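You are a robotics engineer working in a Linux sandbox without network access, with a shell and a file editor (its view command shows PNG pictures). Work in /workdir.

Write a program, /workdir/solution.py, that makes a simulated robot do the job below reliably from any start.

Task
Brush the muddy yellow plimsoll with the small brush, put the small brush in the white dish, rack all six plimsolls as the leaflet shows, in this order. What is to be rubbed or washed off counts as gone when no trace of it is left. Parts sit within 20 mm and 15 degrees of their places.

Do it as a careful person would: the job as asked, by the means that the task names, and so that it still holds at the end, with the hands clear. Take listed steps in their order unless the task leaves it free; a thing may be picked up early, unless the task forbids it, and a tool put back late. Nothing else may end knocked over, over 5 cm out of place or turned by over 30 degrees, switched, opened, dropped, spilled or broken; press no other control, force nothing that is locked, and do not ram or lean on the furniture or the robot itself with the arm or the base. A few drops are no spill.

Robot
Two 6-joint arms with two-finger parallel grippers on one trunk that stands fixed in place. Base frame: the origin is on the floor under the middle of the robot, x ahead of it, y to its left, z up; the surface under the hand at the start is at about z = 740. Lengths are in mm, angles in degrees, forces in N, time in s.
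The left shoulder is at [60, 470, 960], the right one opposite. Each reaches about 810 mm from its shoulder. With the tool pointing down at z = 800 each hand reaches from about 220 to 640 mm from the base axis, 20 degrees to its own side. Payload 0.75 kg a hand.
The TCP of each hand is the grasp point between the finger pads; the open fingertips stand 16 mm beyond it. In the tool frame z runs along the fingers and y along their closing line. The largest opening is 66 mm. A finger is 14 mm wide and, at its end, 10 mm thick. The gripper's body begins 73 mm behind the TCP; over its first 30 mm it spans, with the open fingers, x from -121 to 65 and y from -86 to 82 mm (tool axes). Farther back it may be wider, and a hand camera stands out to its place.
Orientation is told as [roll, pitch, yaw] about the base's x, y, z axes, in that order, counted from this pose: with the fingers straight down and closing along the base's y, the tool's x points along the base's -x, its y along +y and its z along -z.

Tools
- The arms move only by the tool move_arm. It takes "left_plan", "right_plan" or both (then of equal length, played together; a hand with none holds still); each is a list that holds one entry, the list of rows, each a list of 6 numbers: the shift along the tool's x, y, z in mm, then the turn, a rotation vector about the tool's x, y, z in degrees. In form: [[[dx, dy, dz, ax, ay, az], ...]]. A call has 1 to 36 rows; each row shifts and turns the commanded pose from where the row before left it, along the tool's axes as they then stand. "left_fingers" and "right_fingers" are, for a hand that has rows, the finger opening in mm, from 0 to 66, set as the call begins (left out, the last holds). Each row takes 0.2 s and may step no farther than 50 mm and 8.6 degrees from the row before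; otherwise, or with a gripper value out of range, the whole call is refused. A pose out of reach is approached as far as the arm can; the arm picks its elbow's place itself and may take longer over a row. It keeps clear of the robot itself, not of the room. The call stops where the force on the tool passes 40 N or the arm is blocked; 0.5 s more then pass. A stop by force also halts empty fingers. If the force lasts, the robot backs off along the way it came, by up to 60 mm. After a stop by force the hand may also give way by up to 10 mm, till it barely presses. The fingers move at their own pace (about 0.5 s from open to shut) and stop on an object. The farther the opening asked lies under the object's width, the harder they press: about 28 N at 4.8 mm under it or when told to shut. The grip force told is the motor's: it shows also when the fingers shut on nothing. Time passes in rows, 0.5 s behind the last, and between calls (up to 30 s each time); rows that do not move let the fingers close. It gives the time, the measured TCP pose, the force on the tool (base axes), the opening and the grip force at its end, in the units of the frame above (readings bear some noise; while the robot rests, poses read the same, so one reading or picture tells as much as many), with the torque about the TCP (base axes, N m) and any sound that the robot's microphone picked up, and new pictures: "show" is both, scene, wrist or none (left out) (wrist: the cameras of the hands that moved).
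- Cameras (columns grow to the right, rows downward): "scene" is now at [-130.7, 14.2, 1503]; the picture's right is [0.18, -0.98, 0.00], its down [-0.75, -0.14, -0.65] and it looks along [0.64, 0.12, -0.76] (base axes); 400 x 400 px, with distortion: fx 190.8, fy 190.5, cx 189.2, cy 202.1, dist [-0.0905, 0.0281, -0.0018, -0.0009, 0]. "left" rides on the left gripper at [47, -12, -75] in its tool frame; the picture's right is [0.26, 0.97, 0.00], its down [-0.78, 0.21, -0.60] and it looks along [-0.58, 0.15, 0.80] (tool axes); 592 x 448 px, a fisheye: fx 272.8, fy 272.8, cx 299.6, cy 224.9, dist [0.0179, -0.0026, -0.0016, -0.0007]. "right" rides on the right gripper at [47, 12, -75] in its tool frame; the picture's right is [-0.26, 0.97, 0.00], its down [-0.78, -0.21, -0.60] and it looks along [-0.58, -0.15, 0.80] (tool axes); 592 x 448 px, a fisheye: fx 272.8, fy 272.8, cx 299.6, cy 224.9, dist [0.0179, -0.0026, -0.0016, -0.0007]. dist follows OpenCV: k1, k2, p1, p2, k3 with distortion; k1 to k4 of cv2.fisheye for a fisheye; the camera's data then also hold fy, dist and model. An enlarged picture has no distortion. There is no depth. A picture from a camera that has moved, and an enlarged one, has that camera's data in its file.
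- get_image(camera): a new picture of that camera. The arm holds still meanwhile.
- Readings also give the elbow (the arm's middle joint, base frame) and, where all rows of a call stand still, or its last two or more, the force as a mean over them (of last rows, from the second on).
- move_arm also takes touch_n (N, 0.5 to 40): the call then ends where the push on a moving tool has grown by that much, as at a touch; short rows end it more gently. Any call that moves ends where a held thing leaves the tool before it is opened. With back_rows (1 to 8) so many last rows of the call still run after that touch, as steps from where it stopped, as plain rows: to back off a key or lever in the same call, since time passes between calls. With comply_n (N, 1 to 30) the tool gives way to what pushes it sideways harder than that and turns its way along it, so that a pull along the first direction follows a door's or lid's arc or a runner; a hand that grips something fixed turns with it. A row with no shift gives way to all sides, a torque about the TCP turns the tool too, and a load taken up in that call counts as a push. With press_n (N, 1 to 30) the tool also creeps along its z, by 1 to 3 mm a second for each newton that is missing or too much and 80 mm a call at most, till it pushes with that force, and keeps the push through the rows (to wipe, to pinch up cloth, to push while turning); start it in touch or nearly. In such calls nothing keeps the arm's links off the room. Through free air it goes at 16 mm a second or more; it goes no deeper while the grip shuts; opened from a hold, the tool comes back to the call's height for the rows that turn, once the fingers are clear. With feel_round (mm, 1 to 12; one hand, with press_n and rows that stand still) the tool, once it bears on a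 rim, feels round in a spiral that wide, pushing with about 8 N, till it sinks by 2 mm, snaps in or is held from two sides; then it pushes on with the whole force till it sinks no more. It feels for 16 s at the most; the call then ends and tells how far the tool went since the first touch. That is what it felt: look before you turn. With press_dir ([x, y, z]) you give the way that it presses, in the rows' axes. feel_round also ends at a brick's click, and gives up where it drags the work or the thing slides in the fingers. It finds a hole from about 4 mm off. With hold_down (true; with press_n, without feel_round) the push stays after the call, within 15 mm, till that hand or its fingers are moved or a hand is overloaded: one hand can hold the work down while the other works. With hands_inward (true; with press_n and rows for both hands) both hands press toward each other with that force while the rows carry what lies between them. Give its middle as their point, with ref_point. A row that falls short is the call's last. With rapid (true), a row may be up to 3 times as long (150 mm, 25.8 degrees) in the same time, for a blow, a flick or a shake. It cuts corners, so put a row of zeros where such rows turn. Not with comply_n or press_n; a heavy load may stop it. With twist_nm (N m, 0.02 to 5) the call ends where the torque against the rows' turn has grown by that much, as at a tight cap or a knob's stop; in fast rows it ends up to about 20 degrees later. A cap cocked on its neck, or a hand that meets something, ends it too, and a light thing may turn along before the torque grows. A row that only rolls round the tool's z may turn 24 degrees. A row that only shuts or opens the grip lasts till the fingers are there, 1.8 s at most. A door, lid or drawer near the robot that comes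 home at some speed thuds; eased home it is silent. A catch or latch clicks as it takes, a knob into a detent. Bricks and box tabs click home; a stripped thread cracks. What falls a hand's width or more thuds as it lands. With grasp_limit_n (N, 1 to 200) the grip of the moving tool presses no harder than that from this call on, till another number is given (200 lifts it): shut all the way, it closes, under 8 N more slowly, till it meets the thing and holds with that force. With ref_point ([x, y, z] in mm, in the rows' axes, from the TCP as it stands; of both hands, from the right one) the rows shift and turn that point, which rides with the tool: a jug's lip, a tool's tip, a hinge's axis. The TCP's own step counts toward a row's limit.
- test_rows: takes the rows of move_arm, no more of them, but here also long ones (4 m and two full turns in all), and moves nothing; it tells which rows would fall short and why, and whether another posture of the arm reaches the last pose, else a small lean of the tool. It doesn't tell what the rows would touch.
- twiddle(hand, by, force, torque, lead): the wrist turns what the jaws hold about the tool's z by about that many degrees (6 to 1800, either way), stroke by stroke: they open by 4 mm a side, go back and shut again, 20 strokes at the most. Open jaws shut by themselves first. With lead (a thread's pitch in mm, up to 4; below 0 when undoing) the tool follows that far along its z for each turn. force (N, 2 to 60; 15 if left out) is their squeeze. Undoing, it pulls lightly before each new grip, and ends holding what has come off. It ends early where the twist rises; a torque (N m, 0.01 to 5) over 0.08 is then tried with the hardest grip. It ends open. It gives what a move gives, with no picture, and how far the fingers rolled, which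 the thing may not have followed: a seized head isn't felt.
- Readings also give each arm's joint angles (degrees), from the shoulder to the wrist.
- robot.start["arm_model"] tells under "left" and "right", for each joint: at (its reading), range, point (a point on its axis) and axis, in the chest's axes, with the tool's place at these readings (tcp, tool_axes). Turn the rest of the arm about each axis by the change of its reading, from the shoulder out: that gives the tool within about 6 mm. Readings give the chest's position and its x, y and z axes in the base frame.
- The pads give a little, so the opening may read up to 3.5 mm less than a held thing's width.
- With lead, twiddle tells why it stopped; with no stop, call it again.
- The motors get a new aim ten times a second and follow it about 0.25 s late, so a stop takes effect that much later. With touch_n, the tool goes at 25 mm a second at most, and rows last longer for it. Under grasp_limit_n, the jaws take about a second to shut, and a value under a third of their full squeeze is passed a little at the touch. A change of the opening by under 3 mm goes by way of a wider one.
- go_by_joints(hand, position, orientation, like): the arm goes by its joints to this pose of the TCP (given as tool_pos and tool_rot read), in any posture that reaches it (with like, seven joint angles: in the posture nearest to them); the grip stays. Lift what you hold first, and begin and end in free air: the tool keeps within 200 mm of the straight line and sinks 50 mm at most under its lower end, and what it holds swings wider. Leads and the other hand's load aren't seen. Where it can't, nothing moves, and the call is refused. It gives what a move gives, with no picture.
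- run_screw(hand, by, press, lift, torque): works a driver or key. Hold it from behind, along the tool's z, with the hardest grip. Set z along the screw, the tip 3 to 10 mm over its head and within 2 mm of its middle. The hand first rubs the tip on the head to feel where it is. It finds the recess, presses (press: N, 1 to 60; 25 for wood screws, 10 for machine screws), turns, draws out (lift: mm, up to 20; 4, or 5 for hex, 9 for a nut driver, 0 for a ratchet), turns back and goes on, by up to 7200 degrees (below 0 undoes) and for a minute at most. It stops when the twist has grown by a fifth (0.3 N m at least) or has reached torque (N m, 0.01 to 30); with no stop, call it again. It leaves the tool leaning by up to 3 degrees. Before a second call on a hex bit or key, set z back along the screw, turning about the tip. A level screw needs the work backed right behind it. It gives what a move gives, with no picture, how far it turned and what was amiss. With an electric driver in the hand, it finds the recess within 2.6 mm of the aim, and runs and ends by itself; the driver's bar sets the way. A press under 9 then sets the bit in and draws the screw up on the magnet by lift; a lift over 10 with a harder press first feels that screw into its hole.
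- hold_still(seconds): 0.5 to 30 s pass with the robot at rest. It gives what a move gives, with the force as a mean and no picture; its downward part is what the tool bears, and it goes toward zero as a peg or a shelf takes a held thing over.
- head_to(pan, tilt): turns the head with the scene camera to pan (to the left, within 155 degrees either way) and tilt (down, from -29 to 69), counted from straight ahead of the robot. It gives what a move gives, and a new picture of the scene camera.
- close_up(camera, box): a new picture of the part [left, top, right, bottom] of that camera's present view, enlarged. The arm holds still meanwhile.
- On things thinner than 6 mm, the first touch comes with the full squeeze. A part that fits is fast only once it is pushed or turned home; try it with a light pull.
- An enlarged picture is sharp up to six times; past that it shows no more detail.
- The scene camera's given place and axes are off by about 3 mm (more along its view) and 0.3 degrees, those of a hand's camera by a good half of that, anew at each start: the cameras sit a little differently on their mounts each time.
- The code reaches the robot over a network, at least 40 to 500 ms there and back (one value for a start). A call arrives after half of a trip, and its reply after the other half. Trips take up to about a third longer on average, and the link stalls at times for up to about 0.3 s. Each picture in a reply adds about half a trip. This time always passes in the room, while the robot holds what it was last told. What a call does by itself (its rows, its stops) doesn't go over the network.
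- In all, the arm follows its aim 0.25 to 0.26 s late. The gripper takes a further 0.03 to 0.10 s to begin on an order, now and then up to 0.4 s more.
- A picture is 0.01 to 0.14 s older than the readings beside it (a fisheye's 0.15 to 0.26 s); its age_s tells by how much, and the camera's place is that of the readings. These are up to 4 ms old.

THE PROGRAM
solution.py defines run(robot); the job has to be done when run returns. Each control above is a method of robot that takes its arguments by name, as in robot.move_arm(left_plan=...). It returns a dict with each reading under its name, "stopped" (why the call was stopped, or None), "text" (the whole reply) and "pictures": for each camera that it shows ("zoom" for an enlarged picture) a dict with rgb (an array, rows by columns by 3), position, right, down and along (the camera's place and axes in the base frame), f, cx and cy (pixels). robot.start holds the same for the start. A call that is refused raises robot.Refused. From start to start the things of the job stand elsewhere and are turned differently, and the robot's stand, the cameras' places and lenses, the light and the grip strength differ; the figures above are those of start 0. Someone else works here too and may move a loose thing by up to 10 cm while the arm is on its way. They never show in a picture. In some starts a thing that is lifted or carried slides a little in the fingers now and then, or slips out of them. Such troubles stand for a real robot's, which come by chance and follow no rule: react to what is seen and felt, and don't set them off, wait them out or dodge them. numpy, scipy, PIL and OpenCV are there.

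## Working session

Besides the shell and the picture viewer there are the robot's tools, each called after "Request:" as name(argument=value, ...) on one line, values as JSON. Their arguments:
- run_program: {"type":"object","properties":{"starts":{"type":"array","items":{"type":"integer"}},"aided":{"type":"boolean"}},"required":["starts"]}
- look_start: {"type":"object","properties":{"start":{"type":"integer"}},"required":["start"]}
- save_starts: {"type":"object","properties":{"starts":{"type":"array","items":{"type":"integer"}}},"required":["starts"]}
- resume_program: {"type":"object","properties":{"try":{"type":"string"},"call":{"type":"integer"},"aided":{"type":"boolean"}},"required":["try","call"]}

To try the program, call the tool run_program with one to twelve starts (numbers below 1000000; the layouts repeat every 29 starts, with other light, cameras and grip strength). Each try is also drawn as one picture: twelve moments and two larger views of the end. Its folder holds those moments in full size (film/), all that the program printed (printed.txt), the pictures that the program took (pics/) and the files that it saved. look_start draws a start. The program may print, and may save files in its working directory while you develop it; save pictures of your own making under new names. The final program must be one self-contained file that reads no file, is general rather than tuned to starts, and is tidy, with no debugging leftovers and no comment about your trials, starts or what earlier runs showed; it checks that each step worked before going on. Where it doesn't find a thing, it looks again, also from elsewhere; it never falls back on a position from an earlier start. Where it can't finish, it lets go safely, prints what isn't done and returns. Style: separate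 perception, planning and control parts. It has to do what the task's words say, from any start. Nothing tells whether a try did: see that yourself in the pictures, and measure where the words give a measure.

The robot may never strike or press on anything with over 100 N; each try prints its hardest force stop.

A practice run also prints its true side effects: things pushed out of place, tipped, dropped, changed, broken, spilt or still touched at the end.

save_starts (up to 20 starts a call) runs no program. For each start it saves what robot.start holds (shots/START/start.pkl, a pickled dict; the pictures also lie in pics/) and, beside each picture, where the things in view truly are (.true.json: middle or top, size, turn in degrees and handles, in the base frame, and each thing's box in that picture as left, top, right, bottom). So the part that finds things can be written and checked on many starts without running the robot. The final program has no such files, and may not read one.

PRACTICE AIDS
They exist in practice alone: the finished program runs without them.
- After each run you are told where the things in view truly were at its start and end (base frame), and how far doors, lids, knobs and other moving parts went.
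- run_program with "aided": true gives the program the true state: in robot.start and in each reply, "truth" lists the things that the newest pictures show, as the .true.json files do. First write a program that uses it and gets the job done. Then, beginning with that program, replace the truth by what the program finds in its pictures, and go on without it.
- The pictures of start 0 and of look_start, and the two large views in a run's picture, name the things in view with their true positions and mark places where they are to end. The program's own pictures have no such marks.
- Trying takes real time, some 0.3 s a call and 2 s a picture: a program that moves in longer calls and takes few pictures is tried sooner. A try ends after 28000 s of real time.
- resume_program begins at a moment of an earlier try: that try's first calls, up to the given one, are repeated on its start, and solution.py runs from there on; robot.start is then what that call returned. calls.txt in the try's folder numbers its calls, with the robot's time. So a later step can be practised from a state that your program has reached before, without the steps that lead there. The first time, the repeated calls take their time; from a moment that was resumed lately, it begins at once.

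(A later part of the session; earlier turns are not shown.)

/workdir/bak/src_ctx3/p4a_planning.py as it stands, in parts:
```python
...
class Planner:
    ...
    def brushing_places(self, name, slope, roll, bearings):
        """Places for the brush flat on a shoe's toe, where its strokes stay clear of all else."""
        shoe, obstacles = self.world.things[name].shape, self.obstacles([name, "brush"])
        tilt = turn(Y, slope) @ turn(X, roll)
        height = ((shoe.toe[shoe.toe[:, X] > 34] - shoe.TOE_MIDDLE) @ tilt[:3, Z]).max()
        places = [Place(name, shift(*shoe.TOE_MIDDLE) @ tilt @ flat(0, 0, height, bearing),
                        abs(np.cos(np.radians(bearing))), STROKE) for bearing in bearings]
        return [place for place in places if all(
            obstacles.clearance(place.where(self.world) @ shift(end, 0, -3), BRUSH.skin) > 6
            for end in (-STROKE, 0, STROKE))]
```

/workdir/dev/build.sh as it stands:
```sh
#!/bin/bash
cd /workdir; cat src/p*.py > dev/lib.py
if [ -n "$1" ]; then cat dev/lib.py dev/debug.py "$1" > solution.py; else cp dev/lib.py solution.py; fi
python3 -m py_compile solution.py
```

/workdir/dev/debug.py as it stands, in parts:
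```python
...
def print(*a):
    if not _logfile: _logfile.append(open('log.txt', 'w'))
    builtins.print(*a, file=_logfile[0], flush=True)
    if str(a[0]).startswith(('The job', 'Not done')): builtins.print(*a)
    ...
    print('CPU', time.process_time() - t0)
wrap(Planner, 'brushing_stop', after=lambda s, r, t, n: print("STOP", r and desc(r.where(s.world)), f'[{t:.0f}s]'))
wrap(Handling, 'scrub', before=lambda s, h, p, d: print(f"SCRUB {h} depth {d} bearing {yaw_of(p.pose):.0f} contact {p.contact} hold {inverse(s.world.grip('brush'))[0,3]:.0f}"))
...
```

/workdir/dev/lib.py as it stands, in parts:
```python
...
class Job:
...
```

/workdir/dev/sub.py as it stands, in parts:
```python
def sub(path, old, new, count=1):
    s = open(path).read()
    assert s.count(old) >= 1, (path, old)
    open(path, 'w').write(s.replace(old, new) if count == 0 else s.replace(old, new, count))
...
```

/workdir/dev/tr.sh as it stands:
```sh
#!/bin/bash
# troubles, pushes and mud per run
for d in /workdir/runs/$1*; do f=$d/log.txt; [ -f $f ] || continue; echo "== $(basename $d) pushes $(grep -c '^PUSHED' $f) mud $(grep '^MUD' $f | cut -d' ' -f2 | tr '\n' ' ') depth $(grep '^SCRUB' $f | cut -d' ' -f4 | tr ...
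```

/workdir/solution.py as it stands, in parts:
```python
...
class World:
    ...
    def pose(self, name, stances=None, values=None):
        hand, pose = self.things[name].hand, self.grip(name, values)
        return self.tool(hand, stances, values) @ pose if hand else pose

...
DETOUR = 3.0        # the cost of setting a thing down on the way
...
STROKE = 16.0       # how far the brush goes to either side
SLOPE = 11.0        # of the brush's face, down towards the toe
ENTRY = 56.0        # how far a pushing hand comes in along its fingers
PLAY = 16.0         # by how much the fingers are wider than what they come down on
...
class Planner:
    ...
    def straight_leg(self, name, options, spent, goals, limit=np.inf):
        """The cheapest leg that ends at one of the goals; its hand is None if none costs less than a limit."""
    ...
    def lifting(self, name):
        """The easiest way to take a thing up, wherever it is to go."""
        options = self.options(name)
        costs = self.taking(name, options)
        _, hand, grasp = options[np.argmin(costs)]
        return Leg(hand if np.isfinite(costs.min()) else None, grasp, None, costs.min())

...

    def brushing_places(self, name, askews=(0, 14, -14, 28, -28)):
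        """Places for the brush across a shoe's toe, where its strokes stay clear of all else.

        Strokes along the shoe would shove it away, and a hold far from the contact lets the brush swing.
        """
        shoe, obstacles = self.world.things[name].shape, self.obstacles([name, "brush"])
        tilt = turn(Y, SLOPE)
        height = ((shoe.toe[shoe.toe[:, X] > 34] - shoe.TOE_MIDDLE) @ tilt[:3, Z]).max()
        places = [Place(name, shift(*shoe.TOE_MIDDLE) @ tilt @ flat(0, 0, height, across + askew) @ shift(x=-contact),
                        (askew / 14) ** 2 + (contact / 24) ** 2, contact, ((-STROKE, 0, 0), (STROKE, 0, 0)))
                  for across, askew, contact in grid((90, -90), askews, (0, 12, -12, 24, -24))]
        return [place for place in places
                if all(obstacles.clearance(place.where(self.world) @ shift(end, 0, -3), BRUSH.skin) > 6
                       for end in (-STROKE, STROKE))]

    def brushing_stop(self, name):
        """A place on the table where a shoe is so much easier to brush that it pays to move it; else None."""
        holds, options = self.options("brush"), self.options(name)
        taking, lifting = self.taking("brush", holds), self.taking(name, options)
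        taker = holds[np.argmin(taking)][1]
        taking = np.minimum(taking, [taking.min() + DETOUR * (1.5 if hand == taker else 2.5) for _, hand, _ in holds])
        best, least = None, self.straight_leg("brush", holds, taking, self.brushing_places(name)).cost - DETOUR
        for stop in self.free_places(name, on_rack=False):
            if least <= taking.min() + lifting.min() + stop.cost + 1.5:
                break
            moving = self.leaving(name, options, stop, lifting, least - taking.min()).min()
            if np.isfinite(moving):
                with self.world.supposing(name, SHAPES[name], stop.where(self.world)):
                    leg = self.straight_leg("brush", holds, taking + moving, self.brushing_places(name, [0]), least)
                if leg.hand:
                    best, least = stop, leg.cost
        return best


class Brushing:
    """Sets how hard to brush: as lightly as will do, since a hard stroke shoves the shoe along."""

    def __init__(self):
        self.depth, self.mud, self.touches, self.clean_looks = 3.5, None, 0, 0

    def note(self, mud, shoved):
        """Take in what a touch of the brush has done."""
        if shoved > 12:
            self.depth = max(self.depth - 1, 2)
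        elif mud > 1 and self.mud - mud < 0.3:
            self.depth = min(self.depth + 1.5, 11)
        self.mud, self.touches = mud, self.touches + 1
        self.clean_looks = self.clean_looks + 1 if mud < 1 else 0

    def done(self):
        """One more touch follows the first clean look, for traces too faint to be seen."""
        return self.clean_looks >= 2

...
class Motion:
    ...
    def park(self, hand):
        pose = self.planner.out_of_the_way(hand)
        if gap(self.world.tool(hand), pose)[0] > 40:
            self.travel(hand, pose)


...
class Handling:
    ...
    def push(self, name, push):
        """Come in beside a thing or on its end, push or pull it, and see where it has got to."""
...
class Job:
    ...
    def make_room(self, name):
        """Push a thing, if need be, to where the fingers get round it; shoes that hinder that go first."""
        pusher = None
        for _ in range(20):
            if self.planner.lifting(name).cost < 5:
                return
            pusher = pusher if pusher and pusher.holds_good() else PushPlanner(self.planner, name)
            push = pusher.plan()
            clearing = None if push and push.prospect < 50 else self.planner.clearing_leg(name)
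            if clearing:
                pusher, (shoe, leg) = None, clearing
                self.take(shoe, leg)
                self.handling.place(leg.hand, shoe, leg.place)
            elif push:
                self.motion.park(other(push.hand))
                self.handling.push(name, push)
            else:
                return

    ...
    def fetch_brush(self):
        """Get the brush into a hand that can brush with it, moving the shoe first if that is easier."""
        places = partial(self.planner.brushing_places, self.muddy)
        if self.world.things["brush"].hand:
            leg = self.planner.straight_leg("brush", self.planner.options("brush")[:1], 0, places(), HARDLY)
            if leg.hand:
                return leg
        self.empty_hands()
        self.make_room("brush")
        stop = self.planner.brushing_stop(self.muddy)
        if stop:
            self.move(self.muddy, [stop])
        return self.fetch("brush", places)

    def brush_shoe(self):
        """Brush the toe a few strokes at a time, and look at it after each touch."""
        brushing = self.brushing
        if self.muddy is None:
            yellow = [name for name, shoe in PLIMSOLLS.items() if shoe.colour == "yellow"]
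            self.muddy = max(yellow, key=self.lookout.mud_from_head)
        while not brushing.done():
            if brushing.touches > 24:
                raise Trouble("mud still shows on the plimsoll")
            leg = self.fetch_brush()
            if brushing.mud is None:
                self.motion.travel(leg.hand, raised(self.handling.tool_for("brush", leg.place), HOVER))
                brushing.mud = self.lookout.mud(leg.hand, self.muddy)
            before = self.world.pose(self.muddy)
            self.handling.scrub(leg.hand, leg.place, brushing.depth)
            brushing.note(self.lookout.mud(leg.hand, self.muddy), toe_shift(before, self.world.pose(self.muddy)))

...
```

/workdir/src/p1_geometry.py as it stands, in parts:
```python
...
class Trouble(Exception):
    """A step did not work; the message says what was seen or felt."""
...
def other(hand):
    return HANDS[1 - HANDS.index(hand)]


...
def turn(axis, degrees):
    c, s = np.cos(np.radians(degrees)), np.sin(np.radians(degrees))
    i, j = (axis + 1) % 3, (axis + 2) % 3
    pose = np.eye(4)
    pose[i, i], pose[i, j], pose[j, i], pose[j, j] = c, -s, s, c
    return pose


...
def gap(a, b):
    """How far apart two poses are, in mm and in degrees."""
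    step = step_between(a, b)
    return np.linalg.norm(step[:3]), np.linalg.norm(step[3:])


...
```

```bash
cd /workdir && cat dev/sub.py; ls dev/e*.py; cat > dev/e20.py <<'EOF'
SLOPE = 16.0
_steps = Job.steps
Job.steps = lambda self: _steps(self)[:2]
EOF
./dev/build.sh dev/e20.py
```

```text
def sub(path, old, new, count=1):
    s = open(path).read()
    assert s.count(old) >= 1, (path, old)
    open(path, 'w').write(s.replace(old, new) if count == 0 else s.replace(old, new, count))
g='src/p1_geometry.py'; sh='src/p2_shapes.py'; w='src/p3_perception.py'; p='src/p4a_planning.py'; b='src/p4b_pushing.py'; c='src/p5_control.py'; j='src/p6_job.py'
dev/e0.py
dev/e1.py
dev/e2.py
dev/e3.py
dev/e4.py
dev/e5.py
dev/e6.py
dev/e7.py
```

Request:
run_program(starts=[113,99,106,109], aided=true)

```text
start 113: the program ran to its end; ended at 310 s after 113 calls; force stops 0; side effects: br brush is still touched; picture: runs/041_start113/film.png
truly, at the start (base frame, mm): small brush middle [527.0, -133.0, 756.0], turned -39.0 degrees; muddy yellow plimsoll middle [351.0, 128.0, 763.0], turned 168.0 degrees; dish top [468.0, -257.0, 744.0], turned -81.0 degrees; left red plimsoll middle [343.0, -152.0, 763.0], turned 1.0 degrees; right red plimsoll middle [376.0, 367.0, 763.0], turned -174.0 degrees; right yellow plimsoll middle [352.0, 253.0, 763.0], turned 176.0 degrees; left blue plimsoll middle [339.0, -18.0, 763.0], turned 162.0 degrees; right blue plimsoll middle [407.0, 528.0, 763.0], turned -6.0 degrees; white dish middle [468.0, -257.0, 748.0], turned -81.0 degrees; plimsoll leaflet middle [738.0, 63.0, 873.0], turned -81.0 degrees
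truly, at the end (base frame, mm): small brush middle [265.0, -10.0, 870.0], turned 156.0 degrees; muddy yellow plimsoll middle [326.0, 124.0, 763.0], turned -114.0 degrees; left red plimsoll middle [343.0, -152.0, 763.0], turned 1.0 degrees; right red plimsoll middle [376.0, 367.0, 763.0], turned -174.0 degrees; right yellow plimsoll middle [352.0, 253.0, 763.0], turned 176.0 degrees; left blue plimsoll middle [339.0, -18.0, 763.0], turned 162.0 degrees; right blue plimsoll middle [407.0, 528.0, 763.0], turned -6.0 degrees; white dish middle [468.0, -257.0, 748.0], turned -81.0 degrees
The job is done.

start 99: the program ran to its end; ended at 266 s after 96 calls; force stops 0; side effects: br brush is still touched; picture: runs/041_start99/film.png
truly, at the start (base frame, mm): small brush middle [550.0, -250.0, 756.0], turned -32.0 degrees; muddy yellow plimsoll middle [304.0, 24.0, 763.0], turned 179.0 degrees; dish top [535.0, -414.0, 744.0], turned -114.0 degrees; left red plimsoll middle [297.0, -265.0, 763.0], turned 1.0 degrees; right red plimsoll middle [300.0, 219.0, 763.0], turned -169.0 degrees; right yellow plimsoll middle [321.0, 119.0, 763.0], turned -169.0 degrees; left blue plimsoll middle [294.0, -85.0, 763.0], turned -169.0 degrees; right blue plimsoll middle [326.0, 424.0, 763.0], turned -24.0 degrees; white dish middle [535.0, -414.0, 748.0], turned -114.0 degrees; plimsoll leaflet middle [726.0, 122.0, 873.0], turned -85.0 degrees
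truly, at the end (base frame, mm): small brush middle [323.0, 33.0, 868.0], turned -39.0 degrees; muddy yellow plimsoll middle [339.0, 45.0, 763.0], turned -143.0 degrees; dish top [535.0, -414.0, 744.0], turned -114.0 degrees; left red plimsoll middle [297.0, -265.0, 763.0], turned 1.0 degrees; right red plimsoll middle [300.0, 219.0, 763.0], turned -169.0 degrees; right yellow plimsoll middle [321.0, 119.0, 763.0], turned -169.0 degrees; left blue plimsoll middle [294.0, -85.0, 763.0], turned -169.0 degrees; right blue plimsoll middle [326.0, 424.0, 763.0], turned -24.0 degrees; plimsoll leaflet middle [726.0, 122.0, 873.0], turned -85.0 degrees
The job is done.

start 106: the program ran to its end; ended at 360 s after 132 calls; force stops 0; side effects: br brush is still touched; picture: runs/041_start106/film.png
truly, at the start (base frame, mm): small brush middle [566.0, -162.0, 756.0], turned -13.0 degrees; muddy yellow plimsoll middle [314.0, 109.0, 763.0], turned 173.0 degrees; dish top [412.0, -303.0, 744.0], turned -119.0 degrees; left red plimsoll middle [322.0, -155.0, 763.0], turned -14.0 degrees; right red plimsoll middle [290.0, 321.0, 763.0], turned 178.0 degrees; right yellow plimsoll middle [283.0, 197.0, 763.0], turned -177.0 degrees; left blue plimsoll middle [301.0, -9.0, 763.0], turned -165.0 degrees; right blue plimsoll middle [303.0, 506.0, 763.0], turned 28.0 degrees; white dish middle [412.0, -303.0, 748.0], turned -119.0 degrees; plimsoll leaflet middle [716.0, 116.0, 873.0], turned -97.0 degrees
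truly, at the end (base frame, mm): small brush middle [242.0, -8.0, 873.0], turned -45.0 degrees; muddy yellow plimsoll middle [330.0, 124.0, 763.0], turned -150.0 degrees; dish top [412.0, -303.0, 744.0], turned -119.0 degrees; left red plimsoll middle [322.0, -155.0, 763.0], turned -14.0 degrees; right red plimsoll middle [290.0, 321.0, 763.0], turned 178.0 degrees; right yellow plimsoll middle [283.0, 197.0, 763.0], turned -177.0 degrees; left blue plimsoll middle [301.0, -9.0, 763.0], turned -165.0 degrees; right blue plimsoll middle [303.0, 506.0, 763.0], turned 28.0 degrees; white dish middle [412.0, -303.0, 748.0], turned -119.0 degrees
The job is done.

start 109: the program ran to its end; ended at 243 s after 86 calls; force stops 0; side effects: br brush is still touched; picture: runs/041_start109/film.png
truly, at the start (base frame, mm): small brush middle [583.0, -119.0, 756.0], turned 20.0 degrees; muddy yellow plimsoll middle [347.0, 159.0, 763.0], turned -180.0 degrees; dish top [527.0, -259.0, 744.0], turned -114.0 degrees; left red plimsoll middle [345.0, -135.0, 763.0], turned -11.0 degrees; right red plimsoll middle [350.0, 419.0, 763.0], turned -169.0 degrees; right yellow plimsoll middle [344.0, 276.0, 763.0], turned -147.0 degrees; left blue plimsoll middle [378.0, 2.0, 763.0], turned -171.0 degrees; right blue plimsoll middle [375.0, 562.0, 763.0], turned 13.0 degrees; white dish middle [527.0, -259.0, 748.0], turned -114.0 degrees
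truly, at the end (base frame, mm): small brush middle [180.0, -38.0, 865.0], turned 116.0 degrees; muddy yellow plimsoll middle [324.0, 126.0, 763.0], turned -114.0 degrees; dish top [527.0, -259.0, 744.0], turned -114.0 degrees; left red plimsoll middle [345.0, -135.0, 763.0], turned -11.0 degrees; right red plimsoll middle [350.0, 419.0, 763.0], turned -169.0 degrees; right yellow plimsoll middle [344.0, 276.0, 763.0], turned -147.0 degrees; left blue plimsoll middle [378.0, 2.0, 763.0], turned -171.0 degrees; right blue plimsoll middle [375.0, 562.0, 763.0], turned 13.0 degrees; white dish middle [527.0, -259.0, 748.0], turned -114.0 degrees
The job is done.
```

```bash
cd /workdir && dev/tr.sh 041; grep MUD runs/041_start113/log.txt
```

```text
== 041_start106 pushes 0 mud 3.28 3.21 3.16 2.74 2.36 1.36 0.30 0.21  depth 3.5 5.0 5.0 5.0 5.0 5.0 
STOP (325,125,0 y-135 t0) [10s]
== 041_start109 pushes 0 mud 3.03 0.14 2.93 1.57 0.22 0.21  depth 3.5 3.5 3.5 
STOP (325,125,0 y-112 t0) [4s]
== 041_start113 pushes 0 mud 3.16 0.08 3.06 2.66 2.30 1.64 1.32 0.29 0.27  depth 3.5 3.5 3.5 3.5 3.5 3.5 
STOP (325,125,0 y-112 t0) [5s]
== 041_start99 pushes 0 mud 2.84 0.13 2.95 2.88 1.57 0.11 0.12  depth 3.5 5.0 5.0 5.0 
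STOP (325,25,0 y-135 t0) [15s]
MUD 3.16 lyp scene at (353,134,0 y169 t0)
MUD 0.08 ryp scene at (353,258,0 y176 t0)
MUD 3.06 lyp right at (327,125,0 y-112 t0)
MUD 2.66 lyp right at (327,126,0 y-112 t1)
MUD 2.30 lyp right at (328,127,0 y-113 t1)
MUD 1.64 lyp right at (328,127,0 y-113 t0)
MUD 1.32 lyp right at (328,128,0 y-113 t0)
MUD 0.29 lyp right at (328,128,0 y-113 t0)
MUD 0.27 lyp right at (328,129,0 y-114 t0)
```

```bash
cd /workdir && cp -r src bak/src_ctx13 && python3 - <<'EOF'
exec(open('dev/sub.py').read())
sub(p, "SLOPE = 11.0        # of the brush's face, down towards the toe\n", "")
sub(p, "def brushing_places(self, name, askews=(0, 14, -14, 28, -28)):\n        \"\"\"Places for the brush across a shoe's toe, where its strokes stay clear of all else.",
       "def brushing_places(self, name, slope, askews=(0, 14, -14, 28, -28)):\n        \"\"\"Places for the brush across a shoe's toe and sloping down to it, where its strokes stay clear of all else.")
sub(p, "tilt = turn(Y, SLOPE)", "tilt = turn(Y, slope)")
sub(p, "def brushing_stop(self, name):", "def brushing_stop(self, name, slope):")
sub(p, """        best, least = None, self.straight_leg("brush", holds, taking, self.brushing_places(name)).cost - DETOUR
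""", """        places = partial(self.brushing_places, name, slope)
        best, least = None, self.straight_leg("brush", holds, taking, places()).cost - DETOUR
""")
sub(p, "taking + moving, self.brushing_places(name, [0]), least)", "taking + moving, places([0]), least)")
sub(p, '''    """Sets how hard to brush: as lightly as will do, since a hard stroke shoves the shoe along."""

    def __init__(self):
        self.depth, self.mud, self.touches, self.clean_looks = 3.5, None, 0, 0
''', '''    """Sets how to brush: as lightly as will do, since a hard stroke shoves the shoe along.

    Where the mud stays, the brush bears harder, and at another slope, which shifts its contact along the toe.
    """

    def __init__(self):
        self.slopes = itertools.cycle((12, 16, 19))
        self.depth, self.slope, self.mud, self.touches, self.clean_looks = 3.5, next(self.slopes), None, 0, 0
''')
sub(p, "            self.depth = min(self.depth + 1.5, 11)\n", "            self.depth, self.slope = min(self.depth + 1.5, 11), next(self.slopes)\n")
sub(j, "places = partial(self.planner.brushing_places, self.muddy)", "places = partial(self.planner.brushing_places, self.muddy, self.brushing.slope)")
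sub(j, "self.planner.brushing_stop(self.muddy)", "self.planner.brushing_stop(self.muddy, self.brushing.slope)")
sub(j, "brushing.touches > 24", "brushing.touches > 36")
sub('dev/debug.py', "after=lambda s, r, t, n: print(\"STOP\"", "after=lambda s, r, t, n, sl: print(\"STOP\"")
sub(j, '''        pusher = None
        for _ in range(20):
            if self.planner.lifting(name).cost < 5:
                return
''', '''        pusher, futile = None, 0
        for _ in range(20):
            if self.planner.lifting(name).cost < 5:
                return
            if futile >= 3:
                raise Trouble(f"the {name} does not give way to pushes")
''')
sub(j, '''                self.motion.park(other(push.hand))
                self.handling.push(name, push)
''', '''                before = self.world.pose(name)
                self.motion.park(other(push.hand))
                self.handling.push(name, push)
                futile = futile + 1 if max(gap(before, self.world.pose(name))) < 3 else 0
''')
EOF
grep -n "SLOPE" src/*.py; ./dev/build.sh; awk 'length>120' solution.py; cat src/p1_geometry.py | head -60
```

```text
"""Brush the muddy plimsoll, put the brush in the dish, rack the six plimsolls.

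The file has five parts:
  geometry    frames, the arm's kinematics and the shapes of the things
  perception  fits those shapes to pictures, and calibrates the arms by doing so
  planning    chooses grasps, stopping places, paths and brush strokes
  control     moves the arms and checks each step
  the job     the steps of the task, in their order
Lengths are in mm, angles in degrees; a pose is a 4 x 4 matrix.
"""
import heapq
import itertools
from contextlib import contextmanager
from dataclasses import dataclass, replace
from functools import partial, reduce

import cv2
import numpy as np
from numpy.lib.stride_tricks import sliding_window_view
from scipy import ndimage
from scipy.interpolate import PchipInterpolator, griddata
from scipy.spatial import ConvexHull
from scipy.spatial.transform import Rotation


class Trouble(Exception):
    """A step did not work; the message says what was seen or felt."""


# =============================================================================
# Geometry: frames
# =============================================================================

X, Y, Z = 0, 1, 2
TABLE_Z = 740.0
HANDS = ("left", "right")


def other(hand):
    return HANDS[1 - HANDS.index(hand)]


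def unit(v):
    return v / (np.linalg.norm(v, axis=-1, keepdims=True) + 1e-12)


def shift(x=0.0, y=0.0, z=0.0):
    pose = np.eye(4)
    pose[:3, 3] = x, y, z
    return pose


def turn(axis, degrees):
    c, s = np.cos(np.radians(degrees)), np.sin(np.radians(degrees))
    i, j = (axis + 1) % 3, (axis + 2) % 3
    pose = np.eye(4)
    pose[i, i], pose[i, j], pose[j, i], pose[j, j] = c, -s, s, c
    return pose
```

```bash
cd /workdir && python3 - <<'EOF'
exec(open('dev/sub.py').read())
sub(j, '''            if self.planner.lifting(name).cost < 5:
                return
            if futile >= 3:
                raise Trouble(f"the {name} does not give way to pushes")
''', '''            if self.planner.lifting(name).cost < 5 or futile >= 3:
                return
''')
EOF
./dev/build.sh; cat src/p1_geometry.py | sed -n 60,230p; sed -n 140,300p src/p2_shapes.py
```

```text
def flat(x, y, z, yaw):
    return shift(x, y, z) @ turn(Z, yaw)


def inverse(pose):
    out = np.eye(4)
    out[:3, :3] = pose[:3, :3].T
    out[:3, 3] = -pose[:3, :3].T @ pose[:3, 3]
    return out


def carry(pose, points):
    """The points of a frame, told in its parent frame."""
    return np.asarray(points, float) @ pose[:3, :3].T + pose[:3, 3]


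def nudge(pose, step):
    """The pose shifted by step[:3] and turned about its origin by step[3:], in the parent's axes."""
    out = pose.copy()
    out[:3, :3] = cv2.Rodrigues(np.radians(step[3:]))[0] @ pose[:3, :3]
    out[:3, 3] += step[:3]
    return out


def step_between(a, b):
    """The shift and rotation vector that lead from pose a to pose b, in a's axes."""
    between = inverse(a) @ b
    return np.r_[between[:3, 3], Rotation.from_matrix(between[:3, :3]).as_rotvec(degrees=True)]


def gap(a, b):
    """How far apart two poses are, in mm and in degrees."""
    step = step_between(a, b)
    return np.linalg.norm(step[:3]), np.linalg.norm(step[3:])


def blend(a, b, part):
    return a @ nudge(np.eye(4), step_between(a, b) * part)


def yaw_of(pose):
    return np.degrees(np.arctan2(pose[Y, X], pose[X, X]))


def tilt_of(pose):
    return np.degrees(np.arccos(np.clip(pose[Z, Z], -1, 1)))


def grid(*axes):
    return np.array(list(itertools.product(*axes)), float)


class Solid:
    """The convex hull of some points."""

    def __init__(self, points):
        hull = ConvexHull(points)
        self.corners = hull.points[hull.vertices]
        self.faces = np.unique(hull.equations.round(3), axis=0)
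        self.triangles = hull.points[hull.simplices]
        self.middle = (self.corners.min(0) + self.corners.max(0)) / 2
        self.radius = np.linalg.norm(self.corners - self.middle, axis=1).max()

    def distance(self, points):
        """A lower bound of each point's distance; negative inside."""
        return (points @ self.faces[:, :3].T + self.faces[:, 3]).max(-1)

    def hides(self, eye, points, margin=0.0):
        """Whether the solid, grown by a margin, lies between the eye and each point."""
        height = self.faces[:, :3] @ eye + self.faces[:, 3] - margin
        slope = (points - eye) @ self.faces[:, :3].T
        part = -height / np.where(slope == 0, 1e-9, slope)
        enter = np.where(slope < 0, part, 0).max(1)
        leave = np.where(slope >= 0, part, 0.99).min(1)
        return enter < np.minimum(leave, 0.99)

    def skin(self, spacing):
        """Points on the surface, about so far apart."""
        points = []
        for a, b, c in self.triangles:
            n = int(max(np.linalg.norm(e) for e in (a - b, b - c, c - a)) / spacing) + 1
            points += [a + (b - a) * i / n + (c - a) * j / n
                       for i in range(n + 1) for j in range(n + 1 - i)]
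        points = np.array(points)
        first = np.unique((points / spacing).round(), axis=0, return_index=True)[1]
        return np.vstack([self.corners, points[first]])


def box(xs, ys, zs):
    return Solid(grid(xs, ys, zs))


def compass(count):
    """Unit vectors evenly round the circle."""
    angle = np.linspace(0, 2 * np.pi, count, endpoint=False)
    return np.c_[np.cos(angle), np.sin(angle)]


def prism(outline, zs):
    return Solid([(x, y, z) for x, y in outline for z in zs])


# =============================================================================
# Geometry: the arms
# =============================================================================

SHOULDER = {"left": shift(60, 470, 960), "right": shift(60, -470, 960)}
MIRROR = {"left": -1.0, "right": 1.0}
UPPER_ARM, FOREARM, WRIST_TO_TCP, ELBOW_OFFSET = 305.8, 300.0, 199.8, 11.23
POINTING_DOWN = turn(Y, 180)
FULLY_OPEN = 66.0


def arm_frames(hand, joints):
    """The poses of the upper arm, the forearm and the tool at these six joint angles."""
    m = MIRROR[hand]
    upper = SHOULDER[hand] @ turn(Z, m * joints[0]) @ turn(Y, joints[1] + ELBOW_OFFSET)
    fore = upper @ shift(z=UPPER_ARM) @ turn(Y, joints[2] - ELBOW_OFFSET)
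    wrist = fore @ shift(z=FOREARM) @ turn(Z, m * joints[3]) @ turn(Y, joints[4])
    return upper, fore, wrist @ turn(Z, m * joints[5]) @ shift(z=WRIST_TO_TCP)


def tool_at(hand, joints):
    return arm_frames(hand, joints)[2]


def joints_for(hand, tool):
    """The elbow-up joint angles that give this tool pose, or None beyond reach."""
    wrist = tool[:3, 3] - tool[:3, Z] * WRIST_TO_TCP - SHOULDER[hand][:3, 3]
    far = np.linalg.norm(wrist)
    bend = (far ** 2 - UPPER_ARM ** 2 - FOREARM ** 2) / (2 * UPPER_ARM * FOREARM)
    if abs(bend) > 1:
        return None
    rise = np.arccos((UPPER_ARM ** 2 + far ** 2 - FOREARM ** 2) / (2 * UPPER_ARM * far))
    swing, upper, bend = np.degrees([np.arctan2(wrist[Y], wrist[X]),
                                     np.arccos(wrist[Z] / far) - rise, np.arccos(bend)])
    rest = (turn(Z, swing) @ turn(Y, upper + bend)).T[:3, :3] @ tool[:3, :3]
    roll, pitch, spin = np.degrees([np.arctan2(rest[Y, Z], rest[X, Z]),
                                    np.arccos(np.clip(rest[Z, Z], -1, 1)),
                                    np.arctan2(rest[Z, Y], -rest[Z, X])])
    m = MIRROR[hand]
    return np.array([m * swing, upper - ELBOW_OFFSET, bend + ELBOW_OFFSET, m * roll, pitch, m * spin])


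FINGER_CORNERS = np.array([(x, y, z) for x, z, thick in (
    (10, 16, 10), (18, -12, 21), (28, -42, 25), (30, -70, 27),
    (-4, 16, 10), (-13, -12, 21), (-26, -52, 24), (-24, -70, 27)) for y in (0, thick)], float)
FINGERS = {side: Solid(FINGER_CORNERS * (1, side, 1)) for side in (1, -1)}
HAND_BODY = (box((-40, 32), (-86, 86), (-125, -70)), box((-121, -30), (-26, 26), (-125, -66)),
             box((30, 66), (-26, 26), (-110, -68)), box((-35, 35), (-35, 35), (-235, -125)))
ARM_LINK = box((-40, 40), (-40, 40), (-30, 330))
STAND = box((-300, 180), (-800, 800), (0, 840))     # the robot keeps its hands out of this
FINGER_SKIN = {side: solid.skin(7) for side, solid in FINGERS.items()}
BODY_SKIN = np.vstack([solid.skin(22) for solid in HAND_BODY])


def finger_solids(tool, opening):
    return [(tool @ shift(y=side * opening / 2), solid) for side, solid in FINGERS.items()]


def finger_points(opening):
    return np.vstack([skin + (0, side * opening / 2, 0) for side, skin in FINGER_SKIN.items()])


    def edges(self, eye):
        return [(self.tint, *skyline(self.points, self.normals, eye, axes=(1,)))]


class Dish(Slab):
    """A white tray with a low wall."""

    FLOOR = 4.0

    def __init__(self):
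        super().__init__("white", 77.0, 45.5, 17.5, 10.0, 16.8, 1.6)
        self.solids = [prism(self.solids[0].corners[:, :2], (0, self.FLOOR - 1))]
        for side in (1, -1):
            self.solids += [box((-69, 69), (side * 38, side * 45.5), (0, 16.8)),
                            box((side * 69, side * 77), (-38, 38), (0, 16.8))]


class Brush(Slab):
    """A wooden back on grey bristles, which hide its underside."""

    def __init__(self):
        super().__init__("wood", 52.5, 18.3, 8.4, 16.6, 31.5, 3.5, spacing=2.5)
        self.bristles = Solid(np.vstack([grid((-48, 48), (-15.5, 15.5), [0]), grid((-45, 45), (-13.5, 13.5), [16])]))
        self.roots = self.points[:, 0] * (0.91, 0.88, 1)
        self.skin, self.width = self.solids[0].skin(12), 36.6
        self.holds = [((x / 24) ** 2, shift(x, 0, 24)) for x in (0, -15, 15, -30, 30, -40, 40)]
        self.pinches = [(1.5 * out + abs(askew) / 5,
                         turn(Z, end) @ flat(x + out, 0, 25, askew) @ turn(Y, lean) @ turn(Z, flip) @ POINTING_DOWN)
                        for x, lean, flip in ((54, 30, 0), (48, 30, 180), (52, 48, 180))
                        for end, out, askew in grid((0, 180), (0, 4.5), (0, 10, -10))]

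    def edges(self, eye):
        points, outward, along = skyline(self.points, self.normals, eye)
        shown, sight, out = ~self.bristles.hides(eye, points), unit(eye - self.roots), self.normals[:, 3]
        bare = ((sight * out).sum(1) > 0.15) & (sight[:, Z] < -0.15)
        return [(self.tint, points[shown], outward[shown], along[shown]),
                (self.tint, self.roots[bare], -out[bare], np.cross(out[bare], (0, 0, 1)))]

    def tipped(self):
        """The brush on its side; it is held between its back and its bristles."""
        marks = [(tint, weight, grid(np.linspace(-42, 42, 8), [y], zs))
                 for tint, weight, y, zs in (("wood", 0.6, 18.3, (22, 26)), ("bristle", 0.5, 14, (5, 10)))]
        holds = [((x / 60) ** 2 + cost, (x, y, 15.7)) for x in (0, -25, 25, -36, 36) for cost, y in ((0, 10), (2, 18))]
        return Tipped(self, 80, marks, holds, 31.5)

    def upturned(self):
        """The brush on its back, where only a rim of wood shows round the bristles."""
        rim = np.vstack([grid(np.linspace(-42, 42, 7), (-18, 18), [20]), grid((-52, 52), (-7, 7), [20])])
        marks = [("wood", 0.9, rim), ("bristle", 0.6, grid(np.linspace(-40, 40, 6), (-8, 8), [2]))]
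        return Tipped(self, 180, marks, [((x / 60) ** 2, (x, 0, 10)) for x in (0, -25, 25, -36, 36)], self.width)


class Tipped:
    """A shape that lies rolled over on its side or its back, in a frame that stands level on the table."""

    yaws, pinches = np.arange(-180, 180, 10), ()

    def __init__(self, upright, roll, marks, holds, width):
        """The marks, and the points to hold it by, are told in the upright shape's frame."""
        self.upright, self.width, self.lie = upright, width, turn(X, roll)
        skin = carry(self.lie, upright.skin)
        self.lie[1:3, 3] = -(skin[:, Y].min() + skin[:, Y].max()) / 2, -skin[:, Z].min()
        self.skin = carry(self.lie, upright.skin)
        self.solids = [Solid(carry(self.lie, solid.corners)) for solid in upright.solids]
        self.holds = [(cost, self.lie @ shift(*point) @ turn(X, -90 * round(roll / 90))) for cost, point in holds]
        self.marks = [(tint, weight, carry(self.lie, points)) for tint, weight, points in marks]
        tint, _, points = self.marks[0]
        self.anchor = tint, points[len(points) // 2]
        self.marks.append((tint, -0.8, oval(*(self.skin.max(0)[:2] + 16), 25)))

    def edges(self, eye):
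        turned = self.lie[:3, :3].T
        return [(tint, carry(self.lie, points), outward @ turned, along @ turned)
                for tint, points, outward, along in self.upright.edges(carry(inverse(self.lie), eye))]


class Rack:
    """Four bars along y; the front rail, at -x, bears a red, a yellow and a blue strip."""

    BARS_X, BAR_Z, BAR_RADIUS = (-54.4, -16.2, 22.0, 57.4), 58.3, 5.0
    STRIP_X, STRIP_Z, STRIP_HALF = -78.0, (34.7, 56.9), 73.3
    STRIP_Y = {"red": 165.0, "yellow": 0.0, "blue": -165.0}
    HALF_DEPTH, HALF_WIDTH, PAIR_HALF = 74.0, 255.3, 36.5
    TOP = BAR_Z + BAR_RADIUS
    yaws = np.arange(-30, 31, 2)

    def __init__(self):
        self.solids = [Solid([(x + a, y, self.BAR_Z + b) for a, b in compass(8) * 5.2 for y in (-250, 250)])
                       for x in self.BARS_X]
        self.solids.append(box((self.STRIP_X, -72), (-250, 250), (33, 59)))
        for y in (-self.HALF_WIDTH, self.HALF_WIDTH):
            self.solids.append(box((-70, 70), (y - 7.5, y + 7.5), (43, 64)))
            self.solids += [prism(compass(8) * radius + (x, y), (0, height))
                            for x in (-self.HALF_DEPTH, self.HALF_DEPTH) for radius, height in ((10.5, 69), (13.5, 7))]
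        self.anchor = "yellow", np.array([self.STRIP_X, 0, 46])
        self.marks = [(colour, 1.0, grid([self.STRIP_X], y + np.linspace(-66, 66, 12), [46]))
                      for colour, y in self.STRIP_Y.items()]
        self.marks.append(("steel", 1.0, grid(self.BARS_X, np.linspace(-220, 220, 7), [self.BAR_Z])))

    def edges(self, eye):
        bars = grid(self.BARS_X, np.linspace(-230, 230, 21), [self.BAR_Z])
        out = unit(np.cross(eye - bars, (0, 1, 0)))
        out = np.vstack([out, -out])
        found = [("steel", np.vstack([bars, bars]) + out * self.BAR_RADIUS, out, 0 * out + (0, 1, 0))]
        for colour, y in self.STRIP_Y.items():
            if unit(eye - (self.STRIP_X, y, 46))[X] < -0.15:
                long = grid([self.STRIP_X], y + np.linspace(-66, 66, 10), self.STRIP_Z)
                short = grid([self.STRIP_X], (y - self.STRIP_HALF, y + self.STRIP_HALF), np.linspace(39, 53, 6))
                outward = np.vstack([(long - (0, 0, 46)) * (0, 0, 1), (short - (0, y, 0)) * (0, 1, 0)])
                found.append((colour, np.vstack([long, short]), outward, np.cross(outward, (1, 0, 0))))
        return found

    def place_of(self, shoe):
        """Where the leaflet shows a shoe: over its colour's strip, heel to the front, left shoe at left."""
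        return shift(0, self.STRIP_Y[shoe.colour] + shoe.side * self.PAIR_HALF, self.TOP)


class Leaflet:
    """A card that leans back towards +x from its lower edge."""

    HALF_WIDTH, UP = 210.0, np.array([134.0, 0, 265])
    yaws = np.arange(-24, 25, 4)

    def __init__(self):
        self.solids = [Solid([(x, y, z) for x, z in ((0, 0), (134, 265), (193, 0)) for y in (-210, 210)])]
        self.anchor = "white", self.at([0.96], [-60])[0]
        self.marks = [("white", 1.0, np.vstack([self.at([0.96], np.linspace(-190, 0, 8)),
                                                self.at(np.linspace(0.5, 0.9, 5), (-202, 202))])),
                      ("white", -1.0, np.vstack([self.at([1.05], np.linspace(-190, 190, 8)),
                                                 self.at(np.linspace(0.5, 0.9, 5), (-224, 224))]))]

    def at(self, heights, ys):
        return np.array([self.UP * h + (0, y, 0) for h in heights for y in ys])

    def edges(self, eye):
        top = self.at([1], np.linspace(-200, 200, 20))
        sides = self.at(np.linspace(0.05, 0.95, 14), (-self.HALF_WIDTH, self.HALF_WIDTH))
        outward = np.vstack([0 * top + self.UP, sides * (0, 1, 0)])
        return [("white", np.vstack([top, sides]), outward, np.cross(outward, np.cross(self.UP, (0, 1, 0))))]


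BRUSH = Brush()
DISH = Dish()
RACK = Rack()
LEAFLET = Leaflet()
COLOURS = ("red", "yellow", "blue")     # in the order of the leaflet's steps
PLIMSOLLS = {f"{word} {colour} plimsoll": Plimsoll(colour, side)
             for colour in COLOURS for word, side in (("left", 1), ("right", -1))}
SHAPES = {"rack": RACK, "leaflet": LEAFLET, "dish": DISH, **PLIMSOLLS, "brush": BRUSH}
TIPPED = {"brush": [BRUSH.tipped(), BRUSH.upturned()],
          **{name: [shoe.tipped(1), shoe.tipped(-1)] for name, shoe in PLIMSOLLS.items()}}
```

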